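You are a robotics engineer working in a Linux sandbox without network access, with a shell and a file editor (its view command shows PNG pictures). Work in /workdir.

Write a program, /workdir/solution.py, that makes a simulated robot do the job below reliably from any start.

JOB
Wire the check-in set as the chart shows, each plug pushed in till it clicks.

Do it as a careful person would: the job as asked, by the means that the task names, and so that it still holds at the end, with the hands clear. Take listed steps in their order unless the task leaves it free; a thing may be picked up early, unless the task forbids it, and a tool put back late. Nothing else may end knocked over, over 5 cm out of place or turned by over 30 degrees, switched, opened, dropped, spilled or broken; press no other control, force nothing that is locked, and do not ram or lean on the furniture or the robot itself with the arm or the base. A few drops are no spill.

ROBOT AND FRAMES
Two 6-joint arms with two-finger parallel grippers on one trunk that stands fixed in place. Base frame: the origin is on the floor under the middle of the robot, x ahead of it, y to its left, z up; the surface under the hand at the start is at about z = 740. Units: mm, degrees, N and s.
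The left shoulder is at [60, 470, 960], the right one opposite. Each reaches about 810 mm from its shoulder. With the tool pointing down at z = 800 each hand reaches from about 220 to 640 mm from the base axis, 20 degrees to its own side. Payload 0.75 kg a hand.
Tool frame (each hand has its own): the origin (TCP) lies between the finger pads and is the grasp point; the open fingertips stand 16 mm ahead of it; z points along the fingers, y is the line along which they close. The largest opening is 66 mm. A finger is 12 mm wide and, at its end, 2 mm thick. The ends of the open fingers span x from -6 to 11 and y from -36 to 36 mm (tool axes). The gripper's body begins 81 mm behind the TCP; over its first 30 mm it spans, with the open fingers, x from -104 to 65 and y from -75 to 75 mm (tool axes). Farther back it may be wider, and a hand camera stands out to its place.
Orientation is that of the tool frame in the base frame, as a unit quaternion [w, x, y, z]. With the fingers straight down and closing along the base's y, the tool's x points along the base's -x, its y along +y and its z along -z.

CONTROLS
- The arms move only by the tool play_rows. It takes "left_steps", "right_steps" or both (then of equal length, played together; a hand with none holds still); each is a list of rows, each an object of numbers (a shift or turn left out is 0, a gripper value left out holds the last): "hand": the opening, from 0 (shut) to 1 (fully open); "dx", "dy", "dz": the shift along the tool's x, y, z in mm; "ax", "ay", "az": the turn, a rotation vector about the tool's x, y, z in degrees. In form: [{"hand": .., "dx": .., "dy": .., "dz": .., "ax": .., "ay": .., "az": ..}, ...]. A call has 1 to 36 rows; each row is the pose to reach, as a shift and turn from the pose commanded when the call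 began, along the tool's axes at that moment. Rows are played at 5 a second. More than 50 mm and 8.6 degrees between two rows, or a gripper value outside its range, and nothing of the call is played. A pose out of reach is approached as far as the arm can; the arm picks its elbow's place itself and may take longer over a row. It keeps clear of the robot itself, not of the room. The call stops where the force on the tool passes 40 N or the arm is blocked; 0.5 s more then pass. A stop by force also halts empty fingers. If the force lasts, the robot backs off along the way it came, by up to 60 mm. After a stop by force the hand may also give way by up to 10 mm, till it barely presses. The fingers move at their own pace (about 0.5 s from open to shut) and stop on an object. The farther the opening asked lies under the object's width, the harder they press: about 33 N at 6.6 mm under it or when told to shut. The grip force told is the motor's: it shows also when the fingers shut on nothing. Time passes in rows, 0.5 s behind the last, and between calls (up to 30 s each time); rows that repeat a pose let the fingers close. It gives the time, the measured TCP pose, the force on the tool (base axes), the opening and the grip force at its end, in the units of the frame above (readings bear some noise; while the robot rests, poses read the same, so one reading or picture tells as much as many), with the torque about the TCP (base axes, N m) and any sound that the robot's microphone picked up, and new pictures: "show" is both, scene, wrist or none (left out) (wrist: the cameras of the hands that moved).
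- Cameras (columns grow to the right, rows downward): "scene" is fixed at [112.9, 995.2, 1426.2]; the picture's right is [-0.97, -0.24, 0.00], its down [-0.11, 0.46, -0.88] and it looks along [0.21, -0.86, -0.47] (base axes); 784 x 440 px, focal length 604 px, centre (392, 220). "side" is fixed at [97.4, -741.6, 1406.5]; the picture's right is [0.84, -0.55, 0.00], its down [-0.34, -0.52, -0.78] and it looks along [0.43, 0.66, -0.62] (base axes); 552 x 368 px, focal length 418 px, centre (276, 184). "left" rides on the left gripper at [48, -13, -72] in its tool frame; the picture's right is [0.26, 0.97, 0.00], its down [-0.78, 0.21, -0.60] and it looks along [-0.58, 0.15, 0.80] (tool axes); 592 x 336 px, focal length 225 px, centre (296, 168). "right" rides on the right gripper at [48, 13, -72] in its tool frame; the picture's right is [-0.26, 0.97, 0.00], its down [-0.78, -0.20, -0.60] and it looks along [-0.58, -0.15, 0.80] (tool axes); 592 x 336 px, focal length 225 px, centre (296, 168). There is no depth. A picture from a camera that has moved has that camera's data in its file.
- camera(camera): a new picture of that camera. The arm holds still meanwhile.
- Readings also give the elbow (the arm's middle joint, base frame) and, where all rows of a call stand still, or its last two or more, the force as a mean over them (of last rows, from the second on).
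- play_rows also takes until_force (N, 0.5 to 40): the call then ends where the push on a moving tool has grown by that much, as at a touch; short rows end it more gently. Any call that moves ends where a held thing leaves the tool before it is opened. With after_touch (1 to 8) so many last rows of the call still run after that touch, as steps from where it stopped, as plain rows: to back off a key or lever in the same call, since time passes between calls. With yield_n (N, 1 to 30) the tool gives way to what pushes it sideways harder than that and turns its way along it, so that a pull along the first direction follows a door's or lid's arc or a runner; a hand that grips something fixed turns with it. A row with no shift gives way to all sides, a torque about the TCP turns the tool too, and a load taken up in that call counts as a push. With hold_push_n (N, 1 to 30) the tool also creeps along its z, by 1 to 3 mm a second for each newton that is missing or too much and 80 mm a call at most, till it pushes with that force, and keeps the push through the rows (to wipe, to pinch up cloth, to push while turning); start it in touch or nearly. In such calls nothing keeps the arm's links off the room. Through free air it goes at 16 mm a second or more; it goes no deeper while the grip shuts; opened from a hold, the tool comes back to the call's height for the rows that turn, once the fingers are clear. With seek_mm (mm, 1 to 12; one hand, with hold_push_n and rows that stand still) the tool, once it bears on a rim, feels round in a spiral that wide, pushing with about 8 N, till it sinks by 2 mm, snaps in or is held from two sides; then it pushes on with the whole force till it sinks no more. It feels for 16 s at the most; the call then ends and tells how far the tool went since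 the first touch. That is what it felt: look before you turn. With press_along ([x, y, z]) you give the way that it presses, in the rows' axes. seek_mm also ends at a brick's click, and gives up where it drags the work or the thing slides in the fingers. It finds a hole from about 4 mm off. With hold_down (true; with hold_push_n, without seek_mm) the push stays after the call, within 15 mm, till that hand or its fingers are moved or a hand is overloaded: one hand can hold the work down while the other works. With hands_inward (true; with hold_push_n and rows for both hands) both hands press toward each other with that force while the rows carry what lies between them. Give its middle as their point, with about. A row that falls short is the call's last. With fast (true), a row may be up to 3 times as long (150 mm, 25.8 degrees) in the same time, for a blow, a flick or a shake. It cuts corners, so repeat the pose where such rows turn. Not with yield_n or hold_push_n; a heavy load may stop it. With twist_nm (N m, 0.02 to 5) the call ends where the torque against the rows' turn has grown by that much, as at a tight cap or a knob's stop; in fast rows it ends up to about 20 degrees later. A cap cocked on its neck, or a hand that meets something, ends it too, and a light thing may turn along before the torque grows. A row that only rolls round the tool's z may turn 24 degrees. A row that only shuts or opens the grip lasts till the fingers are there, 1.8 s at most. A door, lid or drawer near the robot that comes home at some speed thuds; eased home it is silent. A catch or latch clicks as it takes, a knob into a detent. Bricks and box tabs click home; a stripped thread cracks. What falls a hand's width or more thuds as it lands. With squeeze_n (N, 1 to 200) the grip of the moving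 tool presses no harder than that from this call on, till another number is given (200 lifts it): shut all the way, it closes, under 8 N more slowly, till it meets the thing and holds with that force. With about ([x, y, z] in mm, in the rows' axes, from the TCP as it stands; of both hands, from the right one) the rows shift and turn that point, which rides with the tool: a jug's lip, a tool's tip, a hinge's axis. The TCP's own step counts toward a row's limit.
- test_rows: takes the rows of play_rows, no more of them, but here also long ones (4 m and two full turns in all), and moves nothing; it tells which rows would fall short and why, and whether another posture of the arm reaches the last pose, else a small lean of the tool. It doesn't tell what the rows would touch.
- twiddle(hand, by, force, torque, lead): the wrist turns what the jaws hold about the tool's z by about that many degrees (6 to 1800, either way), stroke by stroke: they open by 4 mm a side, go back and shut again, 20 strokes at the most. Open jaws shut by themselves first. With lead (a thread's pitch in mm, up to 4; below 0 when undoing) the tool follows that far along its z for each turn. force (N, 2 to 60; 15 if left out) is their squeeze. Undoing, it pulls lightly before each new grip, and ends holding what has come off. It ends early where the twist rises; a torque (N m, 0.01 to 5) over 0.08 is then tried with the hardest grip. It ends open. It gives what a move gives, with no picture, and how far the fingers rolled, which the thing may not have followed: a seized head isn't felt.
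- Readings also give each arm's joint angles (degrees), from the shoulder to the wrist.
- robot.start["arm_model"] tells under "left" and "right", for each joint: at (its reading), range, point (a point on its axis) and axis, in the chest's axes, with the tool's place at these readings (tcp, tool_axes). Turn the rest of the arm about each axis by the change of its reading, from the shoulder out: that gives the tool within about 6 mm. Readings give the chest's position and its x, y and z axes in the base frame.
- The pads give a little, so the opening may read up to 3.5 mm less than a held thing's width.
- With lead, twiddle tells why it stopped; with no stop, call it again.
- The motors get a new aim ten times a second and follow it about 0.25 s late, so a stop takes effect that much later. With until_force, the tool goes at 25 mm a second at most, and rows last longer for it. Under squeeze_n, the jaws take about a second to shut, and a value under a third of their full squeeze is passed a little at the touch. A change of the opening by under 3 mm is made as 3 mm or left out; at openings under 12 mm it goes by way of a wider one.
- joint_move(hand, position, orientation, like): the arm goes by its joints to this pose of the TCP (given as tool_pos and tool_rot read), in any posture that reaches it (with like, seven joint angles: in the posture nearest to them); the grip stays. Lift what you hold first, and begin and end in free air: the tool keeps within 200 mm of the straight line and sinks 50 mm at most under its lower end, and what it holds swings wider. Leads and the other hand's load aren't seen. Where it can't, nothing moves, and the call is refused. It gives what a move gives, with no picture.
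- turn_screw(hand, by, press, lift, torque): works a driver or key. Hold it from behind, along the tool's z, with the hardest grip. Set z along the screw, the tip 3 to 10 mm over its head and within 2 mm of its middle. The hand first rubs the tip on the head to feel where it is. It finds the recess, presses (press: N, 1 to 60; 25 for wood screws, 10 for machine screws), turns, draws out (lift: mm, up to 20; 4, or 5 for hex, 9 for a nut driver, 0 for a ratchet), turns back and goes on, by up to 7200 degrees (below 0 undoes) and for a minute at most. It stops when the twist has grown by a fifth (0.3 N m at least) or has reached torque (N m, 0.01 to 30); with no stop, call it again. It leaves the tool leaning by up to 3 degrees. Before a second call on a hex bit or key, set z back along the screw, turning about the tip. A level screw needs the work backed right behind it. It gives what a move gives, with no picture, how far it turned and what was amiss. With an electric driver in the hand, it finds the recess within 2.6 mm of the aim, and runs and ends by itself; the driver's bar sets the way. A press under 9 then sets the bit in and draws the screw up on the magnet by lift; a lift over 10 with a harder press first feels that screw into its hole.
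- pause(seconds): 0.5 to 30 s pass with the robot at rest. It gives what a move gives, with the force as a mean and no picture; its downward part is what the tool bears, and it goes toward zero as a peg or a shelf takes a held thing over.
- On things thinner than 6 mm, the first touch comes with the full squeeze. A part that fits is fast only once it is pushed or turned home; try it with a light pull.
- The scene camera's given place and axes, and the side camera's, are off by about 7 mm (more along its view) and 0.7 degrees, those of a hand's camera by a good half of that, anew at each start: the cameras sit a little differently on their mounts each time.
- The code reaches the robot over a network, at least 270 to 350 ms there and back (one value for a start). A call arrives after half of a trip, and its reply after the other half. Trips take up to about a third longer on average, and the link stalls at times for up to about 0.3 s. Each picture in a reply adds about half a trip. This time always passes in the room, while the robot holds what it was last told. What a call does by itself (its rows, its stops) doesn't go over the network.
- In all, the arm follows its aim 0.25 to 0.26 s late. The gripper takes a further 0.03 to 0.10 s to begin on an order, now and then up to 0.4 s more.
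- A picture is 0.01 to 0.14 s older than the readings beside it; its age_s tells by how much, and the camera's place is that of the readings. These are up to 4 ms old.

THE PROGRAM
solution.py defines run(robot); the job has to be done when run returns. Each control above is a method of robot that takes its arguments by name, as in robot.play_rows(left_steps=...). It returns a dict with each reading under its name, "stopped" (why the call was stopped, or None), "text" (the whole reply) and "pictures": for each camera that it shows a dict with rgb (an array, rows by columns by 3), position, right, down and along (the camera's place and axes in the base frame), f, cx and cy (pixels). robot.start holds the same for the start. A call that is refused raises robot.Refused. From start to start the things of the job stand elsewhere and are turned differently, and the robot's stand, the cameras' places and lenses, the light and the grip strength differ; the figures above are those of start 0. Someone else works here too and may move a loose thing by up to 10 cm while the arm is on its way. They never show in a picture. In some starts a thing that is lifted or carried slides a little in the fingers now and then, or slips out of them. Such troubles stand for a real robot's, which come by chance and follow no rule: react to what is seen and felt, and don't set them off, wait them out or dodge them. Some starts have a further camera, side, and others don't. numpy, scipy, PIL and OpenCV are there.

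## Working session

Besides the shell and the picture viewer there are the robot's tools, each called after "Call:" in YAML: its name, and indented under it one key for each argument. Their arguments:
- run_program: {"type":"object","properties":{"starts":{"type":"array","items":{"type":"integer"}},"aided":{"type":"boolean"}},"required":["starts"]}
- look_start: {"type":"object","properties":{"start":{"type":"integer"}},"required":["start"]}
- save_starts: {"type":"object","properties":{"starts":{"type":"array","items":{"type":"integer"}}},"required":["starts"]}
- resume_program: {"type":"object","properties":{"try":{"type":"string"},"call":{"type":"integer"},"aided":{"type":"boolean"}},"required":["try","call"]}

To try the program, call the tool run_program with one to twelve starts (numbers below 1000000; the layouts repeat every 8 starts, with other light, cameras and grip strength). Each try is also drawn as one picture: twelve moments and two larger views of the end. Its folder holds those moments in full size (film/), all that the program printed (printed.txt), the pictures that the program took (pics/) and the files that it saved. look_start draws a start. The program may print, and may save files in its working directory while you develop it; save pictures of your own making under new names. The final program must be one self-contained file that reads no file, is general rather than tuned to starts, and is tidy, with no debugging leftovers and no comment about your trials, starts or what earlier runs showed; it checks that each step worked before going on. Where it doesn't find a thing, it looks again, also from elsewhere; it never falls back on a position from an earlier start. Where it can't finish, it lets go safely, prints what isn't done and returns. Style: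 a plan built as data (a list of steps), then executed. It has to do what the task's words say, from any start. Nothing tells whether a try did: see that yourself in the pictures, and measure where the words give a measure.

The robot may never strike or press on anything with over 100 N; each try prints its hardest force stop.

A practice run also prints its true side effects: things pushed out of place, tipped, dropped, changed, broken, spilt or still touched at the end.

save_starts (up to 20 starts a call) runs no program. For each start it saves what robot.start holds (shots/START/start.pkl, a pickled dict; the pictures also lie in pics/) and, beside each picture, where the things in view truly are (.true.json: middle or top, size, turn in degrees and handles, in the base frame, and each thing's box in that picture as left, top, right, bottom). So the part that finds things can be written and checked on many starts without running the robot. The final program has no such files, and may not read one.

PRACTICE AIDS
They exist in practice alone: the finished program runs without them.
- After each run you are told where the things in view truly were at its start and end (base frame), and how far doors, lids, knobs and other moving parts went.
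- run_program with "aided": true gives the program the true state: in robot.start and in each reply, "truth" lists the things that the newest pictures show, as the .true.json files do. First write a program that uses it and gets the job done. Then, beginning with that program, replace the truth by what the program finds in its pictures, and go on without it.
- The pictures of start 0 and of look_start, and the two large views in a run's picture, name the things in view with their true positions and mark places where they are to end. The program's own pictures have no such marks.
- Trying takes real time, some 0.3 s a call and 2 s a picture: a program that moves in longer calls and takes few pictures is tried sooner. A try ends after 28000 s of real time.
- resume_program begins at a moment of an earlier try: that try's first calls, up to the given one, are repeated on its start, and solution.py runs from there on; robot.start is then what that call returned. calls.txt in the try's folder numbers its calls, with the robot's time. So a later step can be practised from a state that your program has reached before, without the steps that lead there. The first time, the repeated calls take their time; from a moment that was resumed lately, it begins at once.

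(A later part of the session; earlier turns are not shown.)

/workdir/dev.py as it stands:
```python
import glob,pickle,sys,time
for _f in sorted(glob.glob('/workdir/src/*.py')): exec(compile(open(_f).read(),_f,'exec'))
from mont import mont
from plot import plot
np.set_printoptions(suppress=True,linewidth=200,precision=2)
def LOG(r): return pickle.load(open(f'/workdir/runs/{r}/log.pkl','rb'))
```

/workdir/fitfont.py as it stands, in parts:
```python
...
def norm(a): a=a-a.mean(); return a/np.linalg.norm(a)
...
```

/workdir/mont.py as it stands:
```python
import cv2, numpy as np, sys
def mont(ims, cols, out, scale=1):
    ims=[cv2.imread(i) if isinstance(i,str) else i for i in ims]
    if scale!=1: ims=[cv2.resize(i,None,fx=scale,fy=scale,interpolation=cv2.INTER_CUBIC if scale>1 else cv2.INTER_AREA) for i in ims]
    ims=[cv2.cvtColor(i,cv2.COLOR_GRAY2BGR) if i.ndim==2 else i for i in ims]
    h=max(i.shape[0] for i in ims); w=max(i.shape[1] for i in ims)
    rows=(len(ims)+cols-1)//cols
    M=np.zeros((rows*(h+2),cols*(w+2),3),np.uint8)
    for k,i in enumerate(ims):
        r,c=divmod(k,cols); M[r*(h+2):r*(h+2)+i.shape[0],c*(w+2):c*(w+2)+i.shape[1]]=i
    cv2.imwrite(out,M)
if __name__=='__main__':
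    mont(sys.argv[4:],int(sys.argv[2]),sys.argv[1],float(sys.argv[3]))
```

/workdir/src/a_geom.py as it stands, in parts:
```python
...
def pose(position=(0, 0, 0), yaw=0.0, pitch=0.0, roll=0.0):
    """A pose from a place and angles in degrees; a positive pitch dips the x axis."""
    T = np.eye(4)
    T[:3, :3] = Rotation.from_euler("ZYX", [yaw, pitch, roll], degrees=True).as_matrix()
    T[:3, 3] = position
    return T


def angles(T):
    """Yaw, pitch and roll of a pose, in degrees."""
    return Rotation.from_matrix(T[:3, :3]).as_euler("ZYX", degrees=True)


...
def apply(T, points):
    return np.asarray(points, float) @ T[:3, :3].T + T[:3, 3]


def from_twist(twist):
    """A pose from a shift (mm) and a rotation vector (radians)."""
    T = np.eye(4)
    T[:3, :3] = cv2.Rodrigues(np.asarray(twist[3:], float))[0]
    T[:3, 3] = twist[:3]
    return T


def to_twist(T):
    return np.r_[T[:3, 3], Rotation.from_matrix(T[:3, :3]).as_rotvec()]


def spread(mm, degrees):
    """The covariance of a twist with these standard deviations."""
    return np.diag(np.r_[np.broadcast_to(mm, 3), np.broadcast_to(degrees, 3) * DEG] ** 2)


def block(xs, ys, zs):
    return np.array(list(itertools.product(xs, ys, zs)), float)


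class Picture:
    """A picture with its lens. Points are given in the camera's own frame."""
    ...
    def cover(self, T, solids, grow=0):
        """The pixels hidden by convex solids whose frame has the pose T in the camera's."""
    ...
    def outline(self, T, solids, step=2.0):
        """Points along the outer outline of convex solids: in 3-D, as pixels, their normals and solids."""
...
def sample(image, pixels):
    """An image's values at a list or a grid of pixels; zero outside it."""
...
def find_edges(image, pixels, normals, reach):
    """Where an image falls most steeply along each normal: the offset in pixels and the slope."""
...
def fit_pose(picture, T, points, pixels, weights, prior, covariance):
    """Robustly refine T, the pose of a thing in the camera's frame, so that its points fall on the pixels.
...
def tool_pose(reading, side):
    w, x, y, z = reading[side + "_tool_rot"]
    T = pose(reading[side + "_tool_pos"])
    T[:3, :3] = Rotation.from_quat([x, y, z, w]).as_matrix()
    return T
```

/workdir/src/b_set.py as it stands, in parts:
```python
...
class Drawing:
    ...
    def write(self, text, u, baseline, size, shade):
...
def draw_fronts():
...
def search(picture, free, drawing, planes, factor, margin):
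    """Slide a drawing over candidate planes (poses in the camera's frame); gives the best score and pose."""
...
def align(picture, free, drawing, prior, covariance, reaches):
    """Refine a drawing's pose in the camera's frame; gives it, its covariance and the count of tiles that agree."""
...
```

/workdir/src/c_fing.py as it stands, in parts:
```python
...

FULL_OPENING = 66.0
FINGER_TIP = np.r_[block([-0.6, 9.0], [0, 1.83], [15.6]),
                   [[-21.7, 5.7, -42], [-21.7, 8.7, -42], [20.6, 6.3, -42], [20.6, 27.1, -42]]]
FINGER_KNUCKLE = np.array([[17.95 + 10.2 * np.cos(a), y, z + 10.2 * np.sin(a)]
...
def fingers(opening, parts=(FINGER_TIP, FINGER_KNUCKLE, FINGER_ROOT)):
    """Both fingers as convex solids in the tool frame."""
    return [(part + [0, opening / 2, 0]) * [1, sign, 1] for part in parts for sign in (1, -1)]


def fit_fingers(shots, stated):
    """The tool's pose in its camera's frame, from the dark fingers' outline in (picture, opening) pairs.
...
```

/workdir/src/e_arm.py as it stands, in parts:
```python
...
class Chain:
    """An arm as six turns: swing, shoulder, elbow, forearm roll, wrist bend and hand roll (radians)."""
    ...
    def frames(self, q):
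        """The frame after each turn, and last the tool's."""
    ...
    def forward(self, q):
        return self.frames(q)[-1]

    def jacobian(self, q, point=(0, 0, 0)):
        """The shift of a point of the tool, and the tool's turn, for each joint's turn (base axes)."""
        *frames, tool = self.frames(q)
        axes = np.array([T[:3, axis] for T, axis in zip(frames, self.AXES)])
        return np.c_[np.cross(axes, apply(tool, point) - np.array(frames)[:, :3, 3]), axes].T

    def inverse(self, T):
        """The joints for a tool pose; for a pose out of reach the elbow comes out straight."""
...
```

```bash
cd /workdir && cat >> src/e_arm.py <<'E'

    def leverage(self, q):
        """How strongly the arm's weight acts on each joint."""
        return self.jacobian(q, (0, 0, -100))[2] / 500


class Calibration:
    """A Kalman filter for where the set stands and how far the arms truly are from their readings.

    An arm's unknowns are, for each joint, its offset, gain, sag, backlash and a drift that changes with
    posture; then the shift of the shoulder, the error of each link and the twist of the hand.
    """

    DEVIATIONS = np.r_[np.ravel([[1.2, 1.2, 1.2, 2.5, 2.5, 2.5], [0.4] * 6, [0.01, 0.7, 0.7, 2, 2, 0.01],
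                                 [0.12] * 6, [0.1, 0.1, 0.1, 0.25, 0.25, 0.25]]) * DEG,
                       [2] * 3, [1.5] * 3, [1] * 3, [0.4 * DEG] * 3]
    DRIFT = np.arange(24, 30)

    def __init__(self, set_pose):
        count = len(self.DEVIATIONS)
        self.set_pose = set_pose
        self.slots = {"left": 6 + np.arange(count), "right": 6 + count + np.arange(count)}
        self.state = np.zeros(6 + 2 * count)
        self.covariance = np.diag(np.r_[25, 25, 12, 0.1 * DEG, 0.1 * DEG, 6 * DEG, np.tile(self.DEVIATIONS, 2)] ** 2)

    def terms(self, arm, q):
        return np.array([np.ones(6), q - arm.usual, arm.chain.leverage(q), arm.heading, np.ones(6)])

    def tool(self, arm, q):
        """The tool's true pose in the set frame when the joints read q."""
        errors = self.state[self.slots[arm.side]]
        *frames, T = arm.chain.frames(q + (errors[:30].reshape(5, 6) * self.terms(arm, q)).sum(axis=0))
        T[:3, 3] += errors[30:33] + errors[33:36] @ np.array(frames)[[1, 2, 5], :3, 0]
        return inv(self.set_pose) @ T @ from_twist(errors[36:])

    def joints(self, arm, target):
        """The readings at which the tool truly has a pose given in the set frame."""
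        q = arm.chain.inverse(self.set_pose @ target)
        for _ in range(4):
            q = arm.chain.inverse(self.set_pose @ target @ inv(self.set_pose @ self.tool(arm, q))
                                  @ arm.chain.forward(q))
        return q

    def sensitivity(self, arm):
        """How the set's pose, as the arm's camera sees it, changes with the unknowns."""
        tool = self.tool(arm, arm.q)
        to_set = np.kron(np.eye(2), self.set_pose[:3, :3].T)
        joints = to_set @ arm.chain.jacobian(arm.q, inv(tool)[:3, 3])
        shifts = to_set[:, :3] @ np.c_[np.eye(3), np.array(arm.chain.frames(arm.q))[[1, 2, 5], :3, 0].T]
        hand = np.kron(np.eye(2), tool[:3, :3])
        hand[:3, 3:] = np.cross(tool[:3, 3], tool[:3, :3].T).T
        H = np.eye(6, len(self.state))
        H[:, self.slots[arm.side]] = -np.hstack([*(joints * term for term in self.terms(arm, arm.q)), shifts, hand])
        return H

    def doubt(self, arm):
        H = self.sensitivity(arm)
        return H @ self.covariance @ H.T + spread(0.1, 0.05)

    def learn(self, arm, surprise, uncertainty):
        """Take in a fit that began from the predicted pose and doubt, and moved it by the twist surprise."""
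        doubt = self.doubt(arm)
        gain = self.covariance @ self.sensitivity(arm).T @ np.linalg.inv(doubt)
        change = gain @ surprise
        self.state += change
        self.set_pose = self.set_pose @ from_twist(change[:6])
        self.covariance += gain @ (uncertainty - doubt) @ gain.T

    def forget(self, arm, travel):
        """Let the drift fade after the joints have turned by travel."""
        slots = self.slots[arm.side][self.DRIFT]
        keep = np.ones(len(self.state))
        keep[slots] = np.exp(-np.linalg.norm(travel) / (40 * DEG))
        self.state *= keep
        self.covariance *= np.outer(keep, keep)
        self.covariance[slots, slots] += (1 - keep[slots] ** 2) * self.DEVIATIONS[self.DRIFT] ** 2
E
cat > t7.py <<'E'
from dev import *
from types import SimpleNamespace as NS
F=draw_fronts()
for run in ('004_start1','004_start3'):
    L=LOG(run); cal=None
    for h in ('left','right'):
        C=Chain(L[0][2]['arm_model'][h],np.array([0,0,960.]))
        fs=[o for n,k,o in L[1:] if k.get('h')==h and k['tag']=='fing']
        P=Picture(fs[0]['pictures'][h]); M,sh=fit_fingers([(Picture(o['pictures'][h]),o[h+'_opening']) for o in (fs[0],fs[3])],inv(P.in_base)@tool_pose(fs[0],h))
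        arm=NS(side=h,chain=C,q=C.inverse(tool_pose(fs[0],h)),heading=np.zeros(6)); arm.usual=arm.q
        for n,k,o in L[1:]:
            if k.get('h')!=h or k['tag']!='view': continue
            pic=Picture(o['pictures'][h]); free=~pic.cover(M,fingers(66),4)
            q=C.inverse(tool_pose(o,h)); 
            if o[h+'_joint angles'][5]<0: print('neg');continue
            if cal is None:
                sc,T=search(pic,free,F,[inv(pic.in_base)@pose(yaw=a)@pose([x,0,782]) for a in range(-28,29,4) for x in range(440,660,15)],30,(250,21))
                T,_,_=align(pic,free,F,T,spread(15,4),(8,8,3))
                S=pic.in_base@T; cal=Calibration(pose(S[:3,3],yaw=angles(S)[0]))
            cal.forget(arm,q-arm.q); arm.heading=np.clip(arm.heading+(q-arm.q)/(.3*DEG),-1,1); arm.q=q
            pr=M@inv(cal.tool(arm,q)); D=cal.doubt(arm); big=np.sqrt(np.trace(D[3:,3:]))/DEG
            T,U,nn=align(pic,free,F,pr,D,(24,8,3,2) if big>2 else (8,3,2))
            s=to_twist(inv(pr)@T); cal.learn(arm,s,U); e=to_twist(inv(M)@pr@inv(T)@M)
            print(h[0],nn,e[:3],e[3:]/DEG,'chi %.1f'%(s@np.linalg.solve(D,s)),'%.1f'%big)
        x=cal.state[cal.slots[h]]; print(x[:30].reshape(5,6)/DEG,x[30:39],x[39:]/DEG)
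    print(cal.set_pose[:3,3],angles(cal.set_pose))
E
python3 t7.py
```

```text
l 52 [ -8.98  -7.36 -11.96] [-2.18  1.05  0.67] chi 2.8 7.8
l 41 [ 4.38  0.02 -1.46] [ 0.11 -0.16 -0.01] chi 1.4 0.8
l 68 [ 2.23  0.14 -0.14] [0.05 0.05 0.01] chi 1.2 0.7
l 132 [ 0.09 -0.7  -0.42] [ 0.55  0.24 -0.06] chi 1.5 0.9
l 70 [ 0.29 -0.36 -0.85] [0.19 0.18 0.08] chi 2.2 0.6
l 65 [ 1.06 -0.14  0.82] [ 0.09 -0.03  0.16] chi 1.7 0.5
l 45 [-1.51 -0.21  0.76] [-0.23 -0.11 -0.04] chi 7.1 0.5
l 52 [ 1.11 -0.32 -0.29] [-0.33 -0.02 -0.14] chi 6.0 0.5
l 66 [ 2.02 -0.25  0.25] [ 0.08  0.47 -0.16] chi 3.3 0.6
l 70 [-1.19 -0.01  0.26] [-0.2   0.02  0.09] chi 6.3 0.5
l 48 [-0.16 -0.54  0.02] [-0.09 -0.01  0.1 ] chi 4.0 0.4
l 79 [-0.79 -0.5   0.44] [ 0.07 -0.03 -0.01] chi 4.5 0.4
l 52 [-0.31 -0.03  0.24] [ 0.06 -0.11  0.03] chi 0.8 0.4
l 61 [0.26 0.19 0.13] [ 0.11 -0.11 -0.  ] chi 3.4 0.4
l 91 [ 0.33 -0.04 -0.47] [ 0.04 -0.06  0.06] chi 1.4 0.4
l 90 [-0.06 -0.55  0.12] [ 0.09  0.08 -0.02] chi 1.2 0.4
[[ 2.15  0.64 -0.43  1.45  3.11 -2.53]
 [ 0.04  0.07  0.13 -0.14 -0.18  0.13]
 [ 0.    0.35  0.11  0.37  0.56 -0.  ]
 [-0.01  0.02  0.01  0.01  0.02  0.02]
 [-0.02  0.02 -0.02 -0.02 -0.08  0.02]] [ 0.42  0.18  0.4  -0.86 -2.48 -0.39  0.9  -1.09 -0.29] [0.1  0.05 0.08]
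r 53 [-25.64  13.74  10.2 ] [ 1.15  0.14 -3.51] chi 11.9 5.0
r 48 [-0.77 -1.17 -2.09] [ 0.11 -0.17 -0.11] chi 1.4 0.8
r 82 [-0.39  0.83 -0.48] [ 0.05 -0.04  0.01] chi 0.6 0.7
r 140 [-1.88 -1.72 -0.34] [-0.13  0.2  -0.05] chi 3.7 0.8
r 74 [-0.34  0.24  0.35] [ 0.13  0.01 -0.08] chi 1.5 0.6
r 69 [-0.11 -0.51 -0.61] [ 0.01  0.09 -0.02] chi 1.3 0.5
r 46 [-0.95 -0.34  0.17] [ 0.18 -0.12  0.05] chi 1.4 0.5
r 54 [ 0.47  0.82 -0.38] [ 0.2  -0.02  0.15] chi 4.8 0.5
r 67 [ 0.79  1.1  -1.38] [0.01 0.43 0.21] chi 7.2 0.6
r 60 [ 0.01 -0.55  0.25] [ 0.25  0.02 -0.11] chi 1.4 0.5
r 51 [-0.34 -0.05  0.02] [0.11 0.01 0.15] chi 1.9 0.4
r 84 [-0.4  -0.36  0.36] [-0.17  0.02 -0.18] chi 4.8 0.4
r 59 [0.09 0.14 0.11] [ 0.01 -0.19 -0.04] chi 2.2 0.4
r 67 [ 0.06  0.38 -0.04] [-0.08 -0.04  0.01] chi 0.3 0.4
r 88 [ 0.15  0.45 -0.54] [-0.06 -0.24  0.03] chi 3.0 0.4
r 80 [-0.34  0.05  0.04] [-0.15 -0.01 -0.08] chi 1.2 0.4
[[ 0.56  0.53 -0.27 -1.44  1.36 -0.18]
 [-0.23  0.01 -0.19 -0.1  -0.33  0.13]
 [ 0.    0.41 -0.23  1.1   1.19 -0.  ]
 [ 0.01  0.02  0.06 -0.03  0.06 -0.03]
 [ 0.02 -0.    0.   -0.08 -0.12 -0.02]] [ 1.33  2.03  0.56 -0.34 -2.49  0.83 -0.35  0.8   0.35] [0.33 0.39 0.06]
[519.19   0.8  783.26] [-1.59 -0.03  0.03]
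l 51 [9.28 0.18 0.93] [ 0.01 -2.11  0.19] chi 1.3 7.8
l 40 [ 6.09  0.42 -0.44] [0.02 0.04 0.05] chi 2.5 0.8
l 66 [ 1.7  -0.76 -0.99] [ 0.19 -0.06  0.26] chi 1.5 0.7
l 137 [0.31 1.17 0.63] [0.34 0.33 0.05] chi 3.2 0.9
l 57 [ 0.31  0.2  -0.01] [ 0.08 -0.03 -0.03] chi 0.5 0.6
l 63 [-0.78  0.41  1.15] [ 0.12 -0.14  0.14] chi 2.8 0.5
l 36 [-1.12  1.08  0.71] [-0.06  0.01  0.19] chi 3.7 0.5
l 58 [-1.64 -0.44  0.3 ] [-0.48 -0.17 -0.52] chi 12.6 0.5
l 58 [-0.4   0.72 -0.91] [-0.06  0.26 -0.16] chi 2.9 0.6
l 66 [0.08 1.23 0.43] [ 0.04 -0.04  0.28] chi 2.9 0.5
l 74 [-0.81 -0.36  0.43] [-0.33 -0.01 -0.35] chi 23.0 0.4
l 71 [-0.5  -0.23  0.03] [0.08 0.1  0.11] chi 3.2 0.3
l 51 [-0.34  0.53 -0.29] [0.22 0.08 0.13] chi 11.2 0.4
l 71 [-0.33 -0.24 -0.11] [ 0.12 -0.06 -0.01] chi 0.4 0.4
l 87 [-0.19 -0.29 -0.95] [ 0.07 -0.01 -0.04] chi 1.1 0.5
l 75 [-0.7  -0.51  0.09] [-0.03 -0.01  0.08] chi 2.9 0.5
[[-0.37  0.15 -0.57  1.66 -0.8  -2.69]
 [ 0.04 -0.06 -0.22 -0.19 -0.34 -0.19]
 [ 0.   -0.02 -0.22 -0.03  0.2   0.  ]
 [ 0.02  0.03  0.04  0.03 -0.01  0.02]
 [-0.01 -0.03 -0.03  0.01 -0.05  0.07]] [-0.11  0.18 -0.13 -1.19 -2.23  0.93  0.72 -0.34  0.45] [-0.08 -0.05 -0.06]
r 56 [-3.78  3.34  2.56] [ 0.86  0.41 -0.  ] chi 0.9 5.0
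r 43 [-1.75 -1.04 -0.52] [0.03 0.07 0.06] chi 0.7 0.8
r 76 [-0.68 -0.42  0.31] [-0.06 -0.13 -0.01] chi 0.4 0.7
r 143 [-2.71 -0.55 -0.62] [0.12 0.09 0.13] chi 2.2 0.8
r 83 [-0.62  0.12  1.03] [ 0.1  -0.08  0.04] chi 2.1 0.6
r 68 [ 0.21 -0.55 -0.32] [-0.    0.04 -0.11] chi 1.0 0.5
r 40 [-0.56  0.11 -0.12] [-0.01 -0.02  0.03] chi 0.3 0.5
r 62 [-0.14  0.52 -0.49] [ 0.2  -0.13  0.02] chi 3.4 0.5
r 68 [-0.21 -0.49 -1.11] [0.17 0.24 0.23] chi 3.8 0.6
r 61 [ 0.51 -0.04  0.1 ] [ 0.12  0.04 -0.1 ] chi 0.8 0.5
r 61 [-0.07  0.16  0.11] [ 0.11 -0.03  0.11] chi 2.5 0.4
r 77 [-0.47 -0.08  0.31] [-0.16  0.01 -0.22] chi 3.3 0.4
r 53 [ 0.38 -0.32  0.17] [-0.1  -0.02  0.09] chi 3.4 0.4
r 70 [0.42 0.27 0.07] [ 0.03  0.08 -0.02] chi 1.0 0.4
r 96 [-0.    0.08 -0.07] [-0.15 -0.2  -0.11] chi 3.1 0.4
r 90 [ 0.54 -0.03  0.21] [-0.16  0.04 -0.06] chi 2.8 0.4
[[-0.37  0.57 -0.68 -0.09  0.77 -0.03]
 [-0.2  -0.06 -0.16 -0.07 -0.28  0.06]
 [ 0.    0.29 -0.2   0.6   1.13  0.  ]
 [-0.    0.02  0.04 -0.01  0.04 -0.01]
 [ 0.01  0.02  0.07  0.01 -0.17 -0.09]] [ 0.12  1.56 -0.02 -0.83 -2.23  0.96 -0.27  0.54  0.43] [ 0.33  0.22 -0.04]
[536.28 -57.69 780.45] [-7.74  0.06 -0.06]
```

```bash
cd /workdir && python3 - <<'E'
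import re
s=open('src/e_arm.py').read()
s=s.replace("its offset, gain, sag, backlash and a drift that changes with\n    posture; then","its offset, gain, sag and a drift that changes with posture;\n    then")
s=s.replace("[0.12] * 6, [0.1, 0.1","[0.1, 0.1").replace("np.arange(24, 30)","np.arange(18, 24)").replace("arm.chain.leverage(q), arm.heading, np.ones(6)","arm.chain.leverage(q), np.ones(6)")
s=s.replace("errors[:30].reshape(5, 6)","errors[:24].reshape(4, 6)").replace("errors[30:33] + errors[33:36]","errors[24:27] + errors[27:30]").replace("errors[36:]","errors[30:]").replace("arm.usual","arm.home")
s+='''

def hand_pose(place, tilt):
    """The tool pose whose pads close across the x axis of a place, the fingers leaning forward by tilt."""
    return place @ pose(pitch=180 - tilt) @ pose(-PAD)


def glide(start, end, count):
    """Evenly spaced poses on the straight way from start to end."""
    twist = to_twist(inv(start) @ end)
    return [start @ from_twist(twist * (i + 1) / count) for i in range(count)]


class Arm:
    """Moves one arm so that its readings reach given joint angles, in spite of sag and friction."""

    FRICTION = np.array([0.22, 0.74, 0.57, 0.2, 0.22, 0.33]) * DEG
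    SAG = np.array([0, 1.12, 1.0, 2.5, 2.0, 0]) * DEG

    def __init__(self, robot, side):
        self.robot, self.side = robot, side
        self.sign = 1 if side == "left" else -1
        self.chain = Chain(robot.start["arm_model"][side], np.array(robot.start["chest position"]))
        self.home = self.chain.inverse(hand_pose(pose([330, self.sign * 380, 1000]), 0))
        self.read(robot.start)
        self.heading = np.zeros(6)
        self.command = self.q + self.lag(self.q)

    def read(self, reply):
        self.reply = reply
        self.q = self.chain.inverse(tool_pose(reply, self.side))
        self.opening = reply[self.side + "_opening"]
        self.force = np.array(reply[self.side + "_wrist_force"])

    def lag(self, q):
        return self.FRICTION * self.heading + self.SAG * self.chain.leverage(q)

    def play(self, commands, opening=None, **options):
        """Play a list of commanded joint angles as rows."""
        origin = inv(self.chain.forward(self.command))
        rows = [dict(zip(("dx", "dy", "dz", "ax", "ay", "az"),
                         (to_twist(origin @ self.chain.forward(q)) / np.repeat([1, DEG], 3)).tolist()))
                for q in commands]
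        if opening is not None:
            rows[0]["hand"] = opening / FULL_OPENING
        self.read(self.robot.play_rows(**{self.side + "_steps": rows}, **options))
        self.command = self.q + self.lag(self.q) if self.reply["stopped"] else commands[-1]

    def follow(self, path, **options):
        commands = []
        for before, q in zip([self.q, *path], path):
            self.heading = np.clip(self.heading + (q - before) / (0.1 * DEG), -1, 1)
            commands.append(q + self.lag(q))
        self.play(commands, **options)

    def swing(self, q, **options):
        """Move by the joints."""
        count = int(min(np.abs(q - self.q).sum() / (7 * DEG), 35)) + 1
        self.follow(np.linspace(self.q, q, count + 1)[1:], **options)

    def slide(self, q, step=25, **options):
        """Move the tool along a straight line, by step mm a row."""
        start, end = self.chain.forward(self.q), self.chain.forward(q)
        twist = to_twist(inv(start) @ end)
        count = int(min(max(np.linalg.norm(twist[:3]) / step, np.linalg.norm(twist[3:]) / (5 * DEG)), 35)) + 1
        self.follow([self.chain.inverse(T) for T in glide(start, end, count)], **options)

    def reset(self, q):
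        """Move by an absolute command, which also tells what the arm was last told."""
        command = q + self.SAG * self.chain.leverage(q)
        T = self.chain.forward(command)
        self.read(self.robot.joint_move(hand=self.side, position=T[:3, 3].tolist(),
                                        orientation=np.roll(Rotation.from_matrix(T[:3, :3]).as_quat(), 1).tolist()))
        self.command, self.heading = command, np.zeros(6)
'''
open('src/e_arm.py','w').write(s)
s=open('src/c_fing.py').read()
s=s.replace("FULL_OPENING = 66.0\n","FULL_OPENING = 66.0\nPAD = np.array([3.0, 0, 10.0])  # where a plug's middle is held, in the tool frame\n")
open('src/c_fing.py','w').write(s)
E
cat > src/d_plug.py <<'E'
# ---------------------------------------------------------------------------
# Plugs. A plug's frame lies in the middle of its body, x toward its nose, z toward its contacts.
# ---------------------------------------------------------------------------

def rounded_block(half_sizes, radius):
    corner = block([0, 1], [0, 1], [0, 1])[1:]
    corner = np.array(half_sizes) - radius + radius * corner / np.linalg.norm(corner, axis=1)[:, None]
    return np.concatenate([corner * signs for signs in block([-1, 1], [-1, 1], [-1, 1])])


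def ring(x, radius):
    return np.array([[x, radius * np.cos(a), radius * np.sin(a)] for a in np.arange(0, 360, 22.5) * DEG])


BODY = rounded_block([13.8, 7.5, 7.0], 2.0)
BOOT = np.r_[ring(-13.8, 4.8), ring(-23.5, 3.0)]
NOSE = block([13.8, 25.0], [-5.8, 5.8], [-4.0, 4.0])
TIP = np.array([25.0, 0, 0])

# Name: its chroma, and a mix of red, green and blue in which it stands out.
COLOURS = {
    "blue": ((-0.58, 0.8), (-0.8, -0.1, 1.0)),
    "red": ((1.25, -0.05), (1.0, -0.7, -0.4)),
    "green": ((-0.85, -0.5), (-0.7, 1.0, -0.3)),
    "yellow": ((0.12, -0.95), (0.45, 0.4, -1.0)),
}


def fit_plug(picture, free, colour, prior, covariance, reaches):
    """Refine a plug's pose in the camera's frame by its outline.

    Gives the pose, its covariance and the share of the outline in view that was found.
    """
    image = picture.rgb @ np.float32(COLOURS[colour][1])
    T, uncertainty, share = prior, covariance, 0.0
    for reach in reaches:
        points, pixels, normals, _ = picture.outline(T, [BODY, BOOT], 1.5)
        shown = (sample(free, pixels) > 0.99) & (points[:, 0] > BOOT[:, 0].min() + 0.1)
        if shown.sum() < 12:
            return prior, covariance, 0.0
        offset, slope = find_edges(image, pixels, normals, reach)
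        good = shown & (slope > 4)
        T, uncertainty, errors = fit_pose(picture, T, points[good], (pixels + offset[:, None] * normals)[good],
                                          normals[good, None] * 2.5 / reach, prior, covariance)
        share = np.sum(errors < 1.3) / shown.sum()
    return T, uncertainty, share


E
cat > x_lib.py <<'E'

import pickle
np.set_printoptions(suppress=True,linewidth=200,precision=2)
class Rec:
    def __init__(s,r): s.r=r; s.start=r.start; s.Refused=r.Refused; s.log=[('start',{},r.start)]
    def __getattr__(s,n):
        def f(**k):
            o=getattr(s.r,n)(**k); s.log.append((n,k,o)); return o
        return f
    def note(s,**k): s.log[-1][1].update(k)
    def save(s): pickle.dump(s.log,open('log.pkl','wb'))
class X:
    def __init__(s,r):
        s.r=r; s.arms={h:Arm(r,h) for h in ('left','right')}; s.F=draw_fronts(); s.cal=None
        for a in s.arms.values(): a.reset(a.home); a.seen=a.q; a.held=None
    def pic(s,a): return Picture(a.reply['pictures'][a.side])
    def setup(s,a):
        sh=[]
        for op in (20,66):
            a.play([a.command]*3,opening=op,show='wrist'); sh.append((s.pic(a),a.opening))
        a.mount,q=fit_fingers(sh,inv(s.pic(a).in_base)@tool_pose(a.reply,a.side))
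        a.slide(a.chain.inverse(hand_pose(pose([380,a.sign*30,930]),30)),show='wrist'); pic=s.pic(a); free=~pic.cover(a.mount,fingers(66),4)
        if s.cal is None:
            sc,T=search(pic,free,s.F,[inv(pic.in_base)@pose(yaw=y)@pose([x,0,782]) for y in range(-28,29,4) for x in range(440,660,15)],30,(250,21))
            T,_,_=align(pic,free,s.F,T,spread(15,4),(8,8,3)); S=pic.in_base@T; s.cal=Calibration(pose(S[:3,3],yaw=angles(S)[0]))
        s.locate(a)
        s.go(a,hand_pose(pose([-90,a.sign*170,40]),30),look=True)
    def locate(s,a):
        pic=s.pic(a); free=~pic.cover(a.mount,fingers(a.opening),4)
        if a.held is not None: free&=~pic.cover(a.mount@a.held,[BODY,BOOT,NOSE],3)
        cal=s.cal; cal.forget(a,a.q-a.seen); a.seen=a.q
        pr=a.mount@inv(cal.tool(a,a.q)); D=cal.doubt(a); big=np.sqrt(np.trace(D[3:,3:]))/DEG
        T,U,nn=align(pic,free,s.F,pr,D,(24,8,3,2) if big>2 else (8,3,2))
        if nn>=6: cal.learn(a,to_twist(inv(pr)@T),U)
        e=to_twist(inv(a.mount)@pr@inv(T)@a.mount); a.info='n%d %s'%(nn,e[:3].round(1))
        s.r.note(h=a.side,tool=s.tool(a),mount=a.mount,held=a.held)
    def tool(s,a): return s.cal.tool(a,a.q)
    def go(s,a,T,look=False,**k):
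        a.slide(s.cal.joints(a,T),**k,**({'show':'wrist'} if look else {}))
        if a.reply['stopped']: print('STOP',a.reply['stopped'])
        if look: s.locate(a)
    def refit(s,a,c,P,mm,reaches):
        pic=s.pic(a); free=~pic.cover(a.mount,fingers(a.opening),3); C=a.mount@inv(s.tool(a))
        T,U,sh=fit_plug(pic,free,c,C@P,spread([mm,mm,1.5],[2,2,10]),reaches); P=inv(C)@T; print(' plug',P[:3,3],angles(P),'%.2f'%sh,a.info); return P
    def inhand(s,a,c,mm=3):
        pic=s.pic(a); free=~pic.cover(a.mount,fingers(a.opening),2)
        T,U,sh=fit_plug(pic,free,c,a.mount@a.held,spread([mm,.5,mm],[1,2*mm,1]),(8,5,3,2)); H=inv(a.mount)@T
        print(' held',H[:3,3],angles(pose(pitch=180)@H),'%.2f'%sh,a.opening); return H
    def pick(s,a,c,P,tilt):
        s.go(a,pose([-10,0,60])@hand_pose(P,tilt),look=True,opening=66); P=s.refit(a,c,P,10,(20,12,8,4,2,2))
        s.go(a,pose([0,0,22])@hand_pose(P,tilt),look=True,opening=34,step=10); P=s.refit(a,c,P,3,(8,4,2,2))
        P=pose(P[:3,3],yaw=angles(P)[0]); G=pose([0,0,2.5])@hand_pose(P,tilt)
        s.go(a,G,look=True,step=4); P=s.refit(a,c,P,3,(8,4,2,2)); print(' err',s.tool(a)[:3,3]-G[:3,3],a.force)
        a.held=inv(s.tool(a))@P; a.held[1,3]=0
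        a.play([a.command]*4,opening=0,show='wrist'); a.held=s.inhand(a,c)
        s.go(a,pose([0,0,50])@G,look=True,step=10); a.held=s.inhand(a,c)
    def tip(s,a,S): 
        E=inv(S)@s.tool(a)@a.held; return apply(E,TIP),angles(E)
E
cat src/*.py x_lib.py > solution.py && cat >> solution.py <<'E'
def run(robot):
    r=Rec(robot)
    try:
        x=X(r); a=x.arms['left']; x.setup(a)
        S0=pose([528.6,-3.2,781.5],yaw=-2.07)
        x.pick(a,'red',inv(S0)@pose([470,293,747],yaw=11),30)
        S=pose([0,174.5,0]); at=lambda d: S@pose([d-25,0,0])@inv(a.held)
        x.go(a,at(-45))
        for d in (-25,-14,-7,-3):
            x.go(a,at(d),look=True,step=3); print(d,*x.tip(a,S),a.info,a.force); x.inhand(a,'red',1)
        for d in range(1,24,3):
            x.go(a,at(d),look=True,step=1); print(d,*x.tip(a,S),a.info,a.force,[(k,v) for k,v in a.reply.items() if k not in r.start and 'mean' not in k])
            if a.force[0]<-30: break
        x.inhand(a,'red',2)
        a.play([a.command]*4,opening=30,show='wrist')
        x.go(a,pose([-10,0,50])@x.tool(a),look=True,step=8)
    finally: r.save()
E
```

```text
(no output)
```

Call:
run_program:
  starts: [1]
  aided: true

```text
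start 1: the program ran to its end; ended at 64 s after 26 calls; force stops 0; side effects: none; picture: runs/006_start1/film.png
truly, at the start (base frame, mm): blue lead middle [286.0, 25.0, 743.0]; blue plug middle [404.0, 85.0, 747.0], turned -83.0 degrees; blue plug middle [415.0, -5.0, 747.0], turned -83.0 degrees; red lead middle [357.0, 224.0, 743.0]; red plug middle [470.0, 293.0, 747.0], turned -79.0 degrees; red plug middle [488.0, 204.0, 747.0], turned -79.0 degrees; yellow lead middle [310.0, -289.0, 743.0]; yellow plug middle [420.0, -214.0, 747.0], turned -76.0 degrees; yellow plug middle [442.0, -302.0, 747.0], turned -76.0 degrees; green lead middle [339.0, -98.0, 743.0]; green plug middle [471.0, -86.0, 747.0], turned -105.0 degrees; green plug middle [448.0, -173.0, 747.0], turned -105.0 degrees
truly, at the end (base frame, mm): blue lead middle [286.0, 25.0, 743.0]; blue plug middle [404.0, 85.0, 747.0], turned -83.0 degrees; blue plug middle [415.0, -5.0, 747.0], turned -83.0 degrees; red lead middle [388.0, 171.0, 752.0]; red plug middle [521.0, 172.0, 782.0], turned -92.0 degrees; red plug middle [487.0, 204.0, 747.0], turned -58.0 degrees; yellow lead middle [310.0, -289.0, 743.0]; yellow plug middle [420.0, -214.0, 747.0], turned -76.0 degrees; yellow plug middle [442.0, -302.0, 747.0], turned -76.0 degrees; green lead middle [339.0, -98.0, 743.0]; green plug middle [471.0, -86.0, 747.0], turned -105.0 degrees; green plug middle [448.0, -173.0, 747.0], turned -105.0 degrees; wiring chart middle [797.0, -12.0, 933.0], turned -92.0 degrees
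 plug [-69.09 293.04 -35.63] [13.64 -1.19  0.14] 1.00 n57 [ 1.3  1.  -0.3]
 plug [-69.55 292.91 -35.07] [13.69 -0.63  0.02] 1.00 n42 [ 0.7  0.5 -0.2]
 plug [-70.27 292.93 -34.71] [13.94  0.04 -0.16] 0.93 n40 [ 0.3  0.3 -0.2]
 err [-0.71 -0.78 -0.49] [-8.7  3.6  8.5]
 held [ 4.49 -0.01 10.6 ] [-0.07 30.42  0.36] 1.00 13.9
 held [ 3.72  0.18 12.01] [-0.78 29.18  0.09] 1.00 13.9
-25 [-25.1   -0.77  -1.64] [-0.03  0.11  0.31] n60 [-0.1 -0.6  1.1] [-6.4  5.9  1.8]
 held [ 4.2   0.12 11.53] [-0.11 26.68  0.46] 1.00 13.9
-14 [-14.87  -0.02  -1.82] [0.02 0.05 0.22] n65 [0.2 0.1 0.4] [-7.1  5.3  2.4]
 held [ 4.26  0.12 11.38] [ 0.15 27.02  0.45] 1.00 13.9
-7 [-7.81  0.51 -0.88] [-0.06  0.18  0.23] n67 [ 0.  0. -0.] [-7.1  4.7  2.3]
 held [ 4.34  0.09 11.25] [ 0.16 27.07  0.79] 1.00 13.9
-3 [-3.8   0.77 -1.04] [-0.08  0.14  0.22] n68 [ 0.2 -0.1  0.1] [-7.6  6.3  2. ]
 held [ 4.37  0.06 11.18] [ 0.11 27.06  0.34] 1.00 13.9
1 [ 0.39  0.53 -0.33] [-0.1   0.13  0.26] n68 [ 0.   0.2 -0. ] [-8.   5.8  2.8] [("left joints allow a turn about the tool's z of", [240.0, -110.0])]
4 [ 2.36  0.04 -1.06] [-0.18  0.31  0.26] n69 [-0.1 -0.   0.1] [-8.1  6.8  3. ] [("left joints allow a turn about the tool's z of", [240.0, -110.0])]
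7 [ 5.29 -0.52 -0.95] [-0.06  0.22  0.06] n67 [ 0.2  0.  -0.1] [-4.   2.4  3.8] [("left joints allow a turn about the tool's z of", [240.0, -110.0])]
10 [ 6.44 -0.42 -1.06] [-0.12  0.43  0.1 ] n67 [ 0.3 -0.   0.1] [-12.8   8.6   6. ] [("left joints allow a turn about the tool's z of", [240.0, -110.0])]
13 [ 7.76 -0.47 -1.19] [-0.07  0.7   0.23] n66 [-0.2  0.3 -0.2] [-16.3  10.    6.4] [("left joints allow a turn about the tool's z of", [240.0, -110.0])]
16 [12.11 -0.42 -1.04] [-0.22  0.55  0.49] n69 [ 0.4 -0.2 -0.2] [-16.3  10.    9.2] [("left joints allow a turn about the tool's z of", [230.0, -110.0]), ('heard', 'snap')]
19 [12.18 -0.48 -1.09] [-0.43  0.72  0.63] n68 [ 0.1 -0.1 -0.1] [-21.3  12.2  11.4] [("left joints allow a turn about the tool's z of", [230.0, -110.0])]
22 [12.28 -0.35 -1.27] [-0.31  1.13  0.96] n68 [ 0.1 -0.1 -0.1] [-24.7  14.4  15.7] [("left joints allow a turn about the tool's z of", [230.0, -110.0])]
 held [ 4.46  0.09 10.75] [ 0.06 26.45  0.26] 0.73 13.9
```

```bash
cd /workdir && cat > t8.py <<'E'
from dev import *
L=LOG(sys.argv[1]); ims=[]
for i in map(int,sys.argv[2:]):
    n,k,o=L[i]; h=k.get('h',list(o['pictures'])[0]); pic=Picture(o['pictures'][h])
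    x0,y0=216,50; z=3
    im=cv2.resize(pic.rgb[y0:y0+140,x0:x0+160,::-1].astype(np.uint8),None,fx=z,fy=z,interpolation=cv2.INTER_CUBIC)
    def dot(uv,c):
        for u in uv: cv2.circle(im,tuple(np.round((u-[x0,y0]+.5)*z-.5).astype(int)),1,c,-1)
    if k.get('held') is not None: dot(pic.outline(k['mount']@k['held'],[BODY,BOOT,NOSE],3)[1],(255,255,0))
    if 'mount' in k: dot(pic.outline(k['mount'],fingers(o[h+'_opening']),4)[1],(0,255,0))
    cv2.putText(im,str(i),(5,20),0,.6,(255,0,255)); ims.append(im)
    if 'heard' in o: print([l for l in o['text'].split('\n') if 'heard' in l])
mont(ims,3,'v/a.png')
E
python3 t8.py 006_start1 8 9 11 13 16 18 22 25 26
```

```text
['heard: snap']
```

View /workdir/v/a.png

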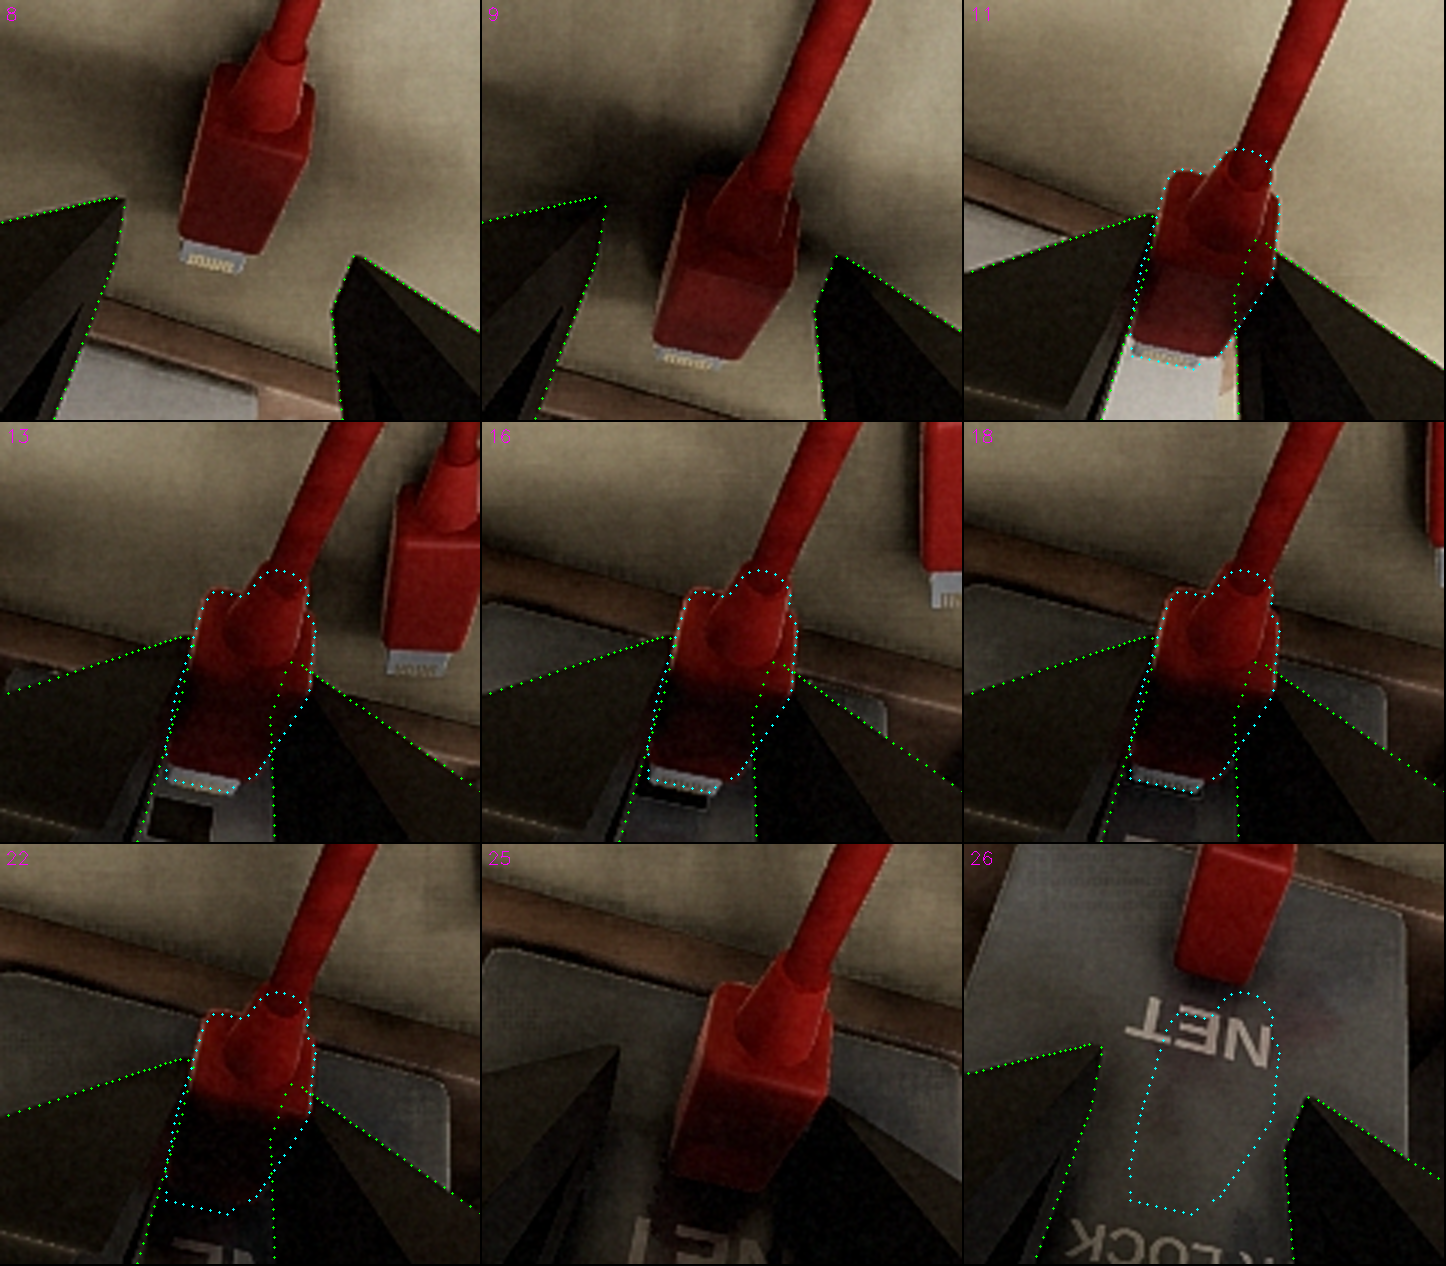

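```bash
cd /workdir && cat src/*.py x_lib.py > solution.py && cat >> solution.py <<'E'
def run(robot):
    r=Rec(robot)
    try:
        x=X(r); a=x.arms['left']; x.setup(a)
        S0=pose([528.6,-3.2,781.5],yaw=-2.07)
        x.pick(a,'red',inv(S0)@pose([470,293,747],yaw=11),22)
        S=pose([0,174.5,0])
        for dy,dz in ((0,0),(0,1.5),(0,2.5),(0,-2),(0,-3),(1.5,0),(2.5,0),(-2,0),(-3,0),(0,4),(0,-4.5),(4,0)):
            at=lambda d: S@pose([d-25,dy,dz])@inv(a.held)
            x.go(a,at(-35),look=True,step=8); a.held=x.inhand(a,'red',1)
            x.go(a,at(-15),look=True,step=3); e=x.tip(a,S)[0]; dy-=e[1]-dy; dz-=e[2]-dz
            x.go(a,at(-3),step=3); e=x.tip(a,S)[0]; f=a.force
            x.go(a,at(2),step=1); e1=x.tip(a,S)[0]
            x.go(a,at(8),step=1); print(e,e1,x.tip(a,S)[0],a.force-f,a.reply.get('heard'))
    finally: r.save()
E
```

```text
(no output)
```

Call:
run_program:
  starts: [9]
  aided: true

```text
start 9: the program ran to its end; ended at 166 s after 71 calls; force stops 0; side effects: wifi red lead a is still touched; picture: runs/007_start9/film.png
truly, at the start (base frame, mm): blue lead middle [286.0, 25.0, 743.0]; blue plug middle [404.0, 85.0, 747.0], turned -83.0 degrees; blue plug middle [415.0, -5.0, 747.0], turned -83.0 degrees; red lead middle [357.0, 224.0, 743.0]; red plug middle [470.0, 293.0, 747.0], turned -79.0 degrees; red plug middle [488.0, 204.0, 747.0], turned -79.0 degrees; yellow lead middle [310.0, -289.0, 743.0]; yellow plug middle [420.0, -214.0, 747.0], turned -76.0 degrees; yellow plug middle [442.0, -302.0, 747.0], turned -76.0 degrees; green lead middle [339.0, -98.0, 743.0]; green plug middle [471.0, -85.0, 747.0], turned -104.0 degrees; green plug middle [448.0, -173.0, 747.0], turned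 -104.0 degrees
truly, at the end (base frame, mm): blue lead middle [286.0, 25.0, 743.0]; blue plug middle [404.0, 85.0, 747.0], turned -83.0 degrees; blue plug middle [415.0, -5.0, 747.0], turned -83.0 degrees; red lead middle [389.0, 150.0, 752.0]; red plug middle [510.0, 175.0, 780.0], turned -93.0 degrees; red plug middle [488.0, 203.0, 747.0], turned -49.0 degrees; yellow lead middle [310.0, -289.0, 743.0]; yellow plug middle [420.0, -214.0, 747.0], turned -76.0 degrees; yellow plug middle [442.0, -302.0, 747.0], turned -76.0 degrees; green lead middle [339.0, -98.0, 743.0]; green plug middle [471.0, -85.0, 747.0], turned -104.0 degrees; green plug middle [448.0, -173.0, 747.0], turned -104.0 degrees; wiring chart middle [797.0, -12.0, 932.0], turned -92.0 degrees
 plug [-68.66 293.44 -36.23] [13.99 -0.79  0.21] 1.00 n52 [0.8 1.1 0. ]
 plug [-68.8  293.52 -35.92] [13.94 -1.28  2.95] 1.00 n51 [1.2 0.5 0.2]
 plug [-68.89 293.41 -35.56] [13.44 -0.98 -0.29] 0.83 n41 [ 0.6 -0.1 -0.2]
 err [ 0.39 -0.52  0.65] [-7.6  3.7  8.8]
 held [6.35 0.16 9.85] [-2.29 24.05 -1.46] 1.00 14.1
 held [ 5.69  0.41 11.23] [-2.29 22.18 -1.02] 1.00 14.1
 held [ 6.14  0.38 10.45] [-1.94 22.51 -1.07] 1.00 14.1
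[-3.64  0.62 -0.96] [ 1.35 -0.11 -0.82] [ 3.6  -0.26 -0.34] [-4.6  1.4  5.1] None
 held [ 6.2   0.47 10.37] [-1.05 22.6  -0.49] 1.00 14.1
[-3.69 -0.41  2.21] [ 0.45 -3.12  1.8 ] [ 0.87 -4.52 -0.6 ] [-1.2 -2.   3.2] None
 held [ 5.95  0.69 10.89] [-0.26 21.84  0.04] 0.98 13.7
[-3.2  -0.32  2.19] [0.81 0.04 1.67] [ 3.38  0.59 -0.36] [-4.4  0.7  3.4] None
 held [ 6.04  0.67 10.72] [-0.03 22.39 -0.07] 1.00 13.7
[-3.67 -0.28 -1.96] [ 1.21 -0.79 -2.32] [ 1.37 -0.49 -2.53] [-10.3   6.    6.5] None
 held [ 6.02  0.67 10.72] [ 0.43 22.59 -0.16] 1.00 13.7
[-3.33  0.18 -3.  ] [ 0.83 -0.53 -3.08] [ 0.93 -2.68 -6.06] [-5.9  3.   0.5] None
 held [ 6.07  0.59 10.69] [ 0.07 22.53 -0.65] 1.00 13.7
[-3.37  1.1  -0.23] [ 1.13  0.69 -0.96] [ 3.66  0.25 -0.48] [-6.2  4.6  5.1] None
 held [ 5.89  0.53 11.03] [-0.03 22.09 -1.01] 0.98 13.7
[-4.13  2.88  0.13] [ 1.22  2.98 -0.13] [ 4.16  1.07 -0.78] [-4.2  2.1  0.3] None
 held [ 6.16  0.5  10.51] [ 0.07 21.64 -1.  ] 1.00 13.7
[-3.27 -2.18  0.73] [ 0.76 -3.3  -0.59] [ 0.91 -4.5  -2.67] [-5.6  1.8  1.3] None
 held [ 6.21  0.48 10.44] [ 0.12 21.78 -0.92] 1.00 13.7
[-3.63 -3.   -0.58] [ 0.91 -3.97 -0.88] [ 0.99 -5.38 -3.94] [-7.7  3.6  2.4] None
 held [ 6.13  0.56 10.63] [ 0.29 21.33 -0.56] 1.00 13.7
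[-3.23  0.04  3.71] [ 0.63 -0.35  3.63] [ 1.06 -1.36  0.77] [-6.5  1.1  2.4] None
 held [ 6.12  0.6  10.67] [ 0.23 21.02 -0.63] 0.98 13.7
[-3.35  0.03 -4.09] [ 0.98 -0.55 -4.69] [ 1.2  -1.7  -7.88] [-8.   1.5  2.8] None
 held [ 5.92  0.6  11.06] [ 0.36 20.67 -0.74] 1.00 13.7
[-3.39  4.27  1.18] [1.2  4.44 0.65] [ 1.52  2.73 -2.97] [-7.   4.3  1.3] None
```

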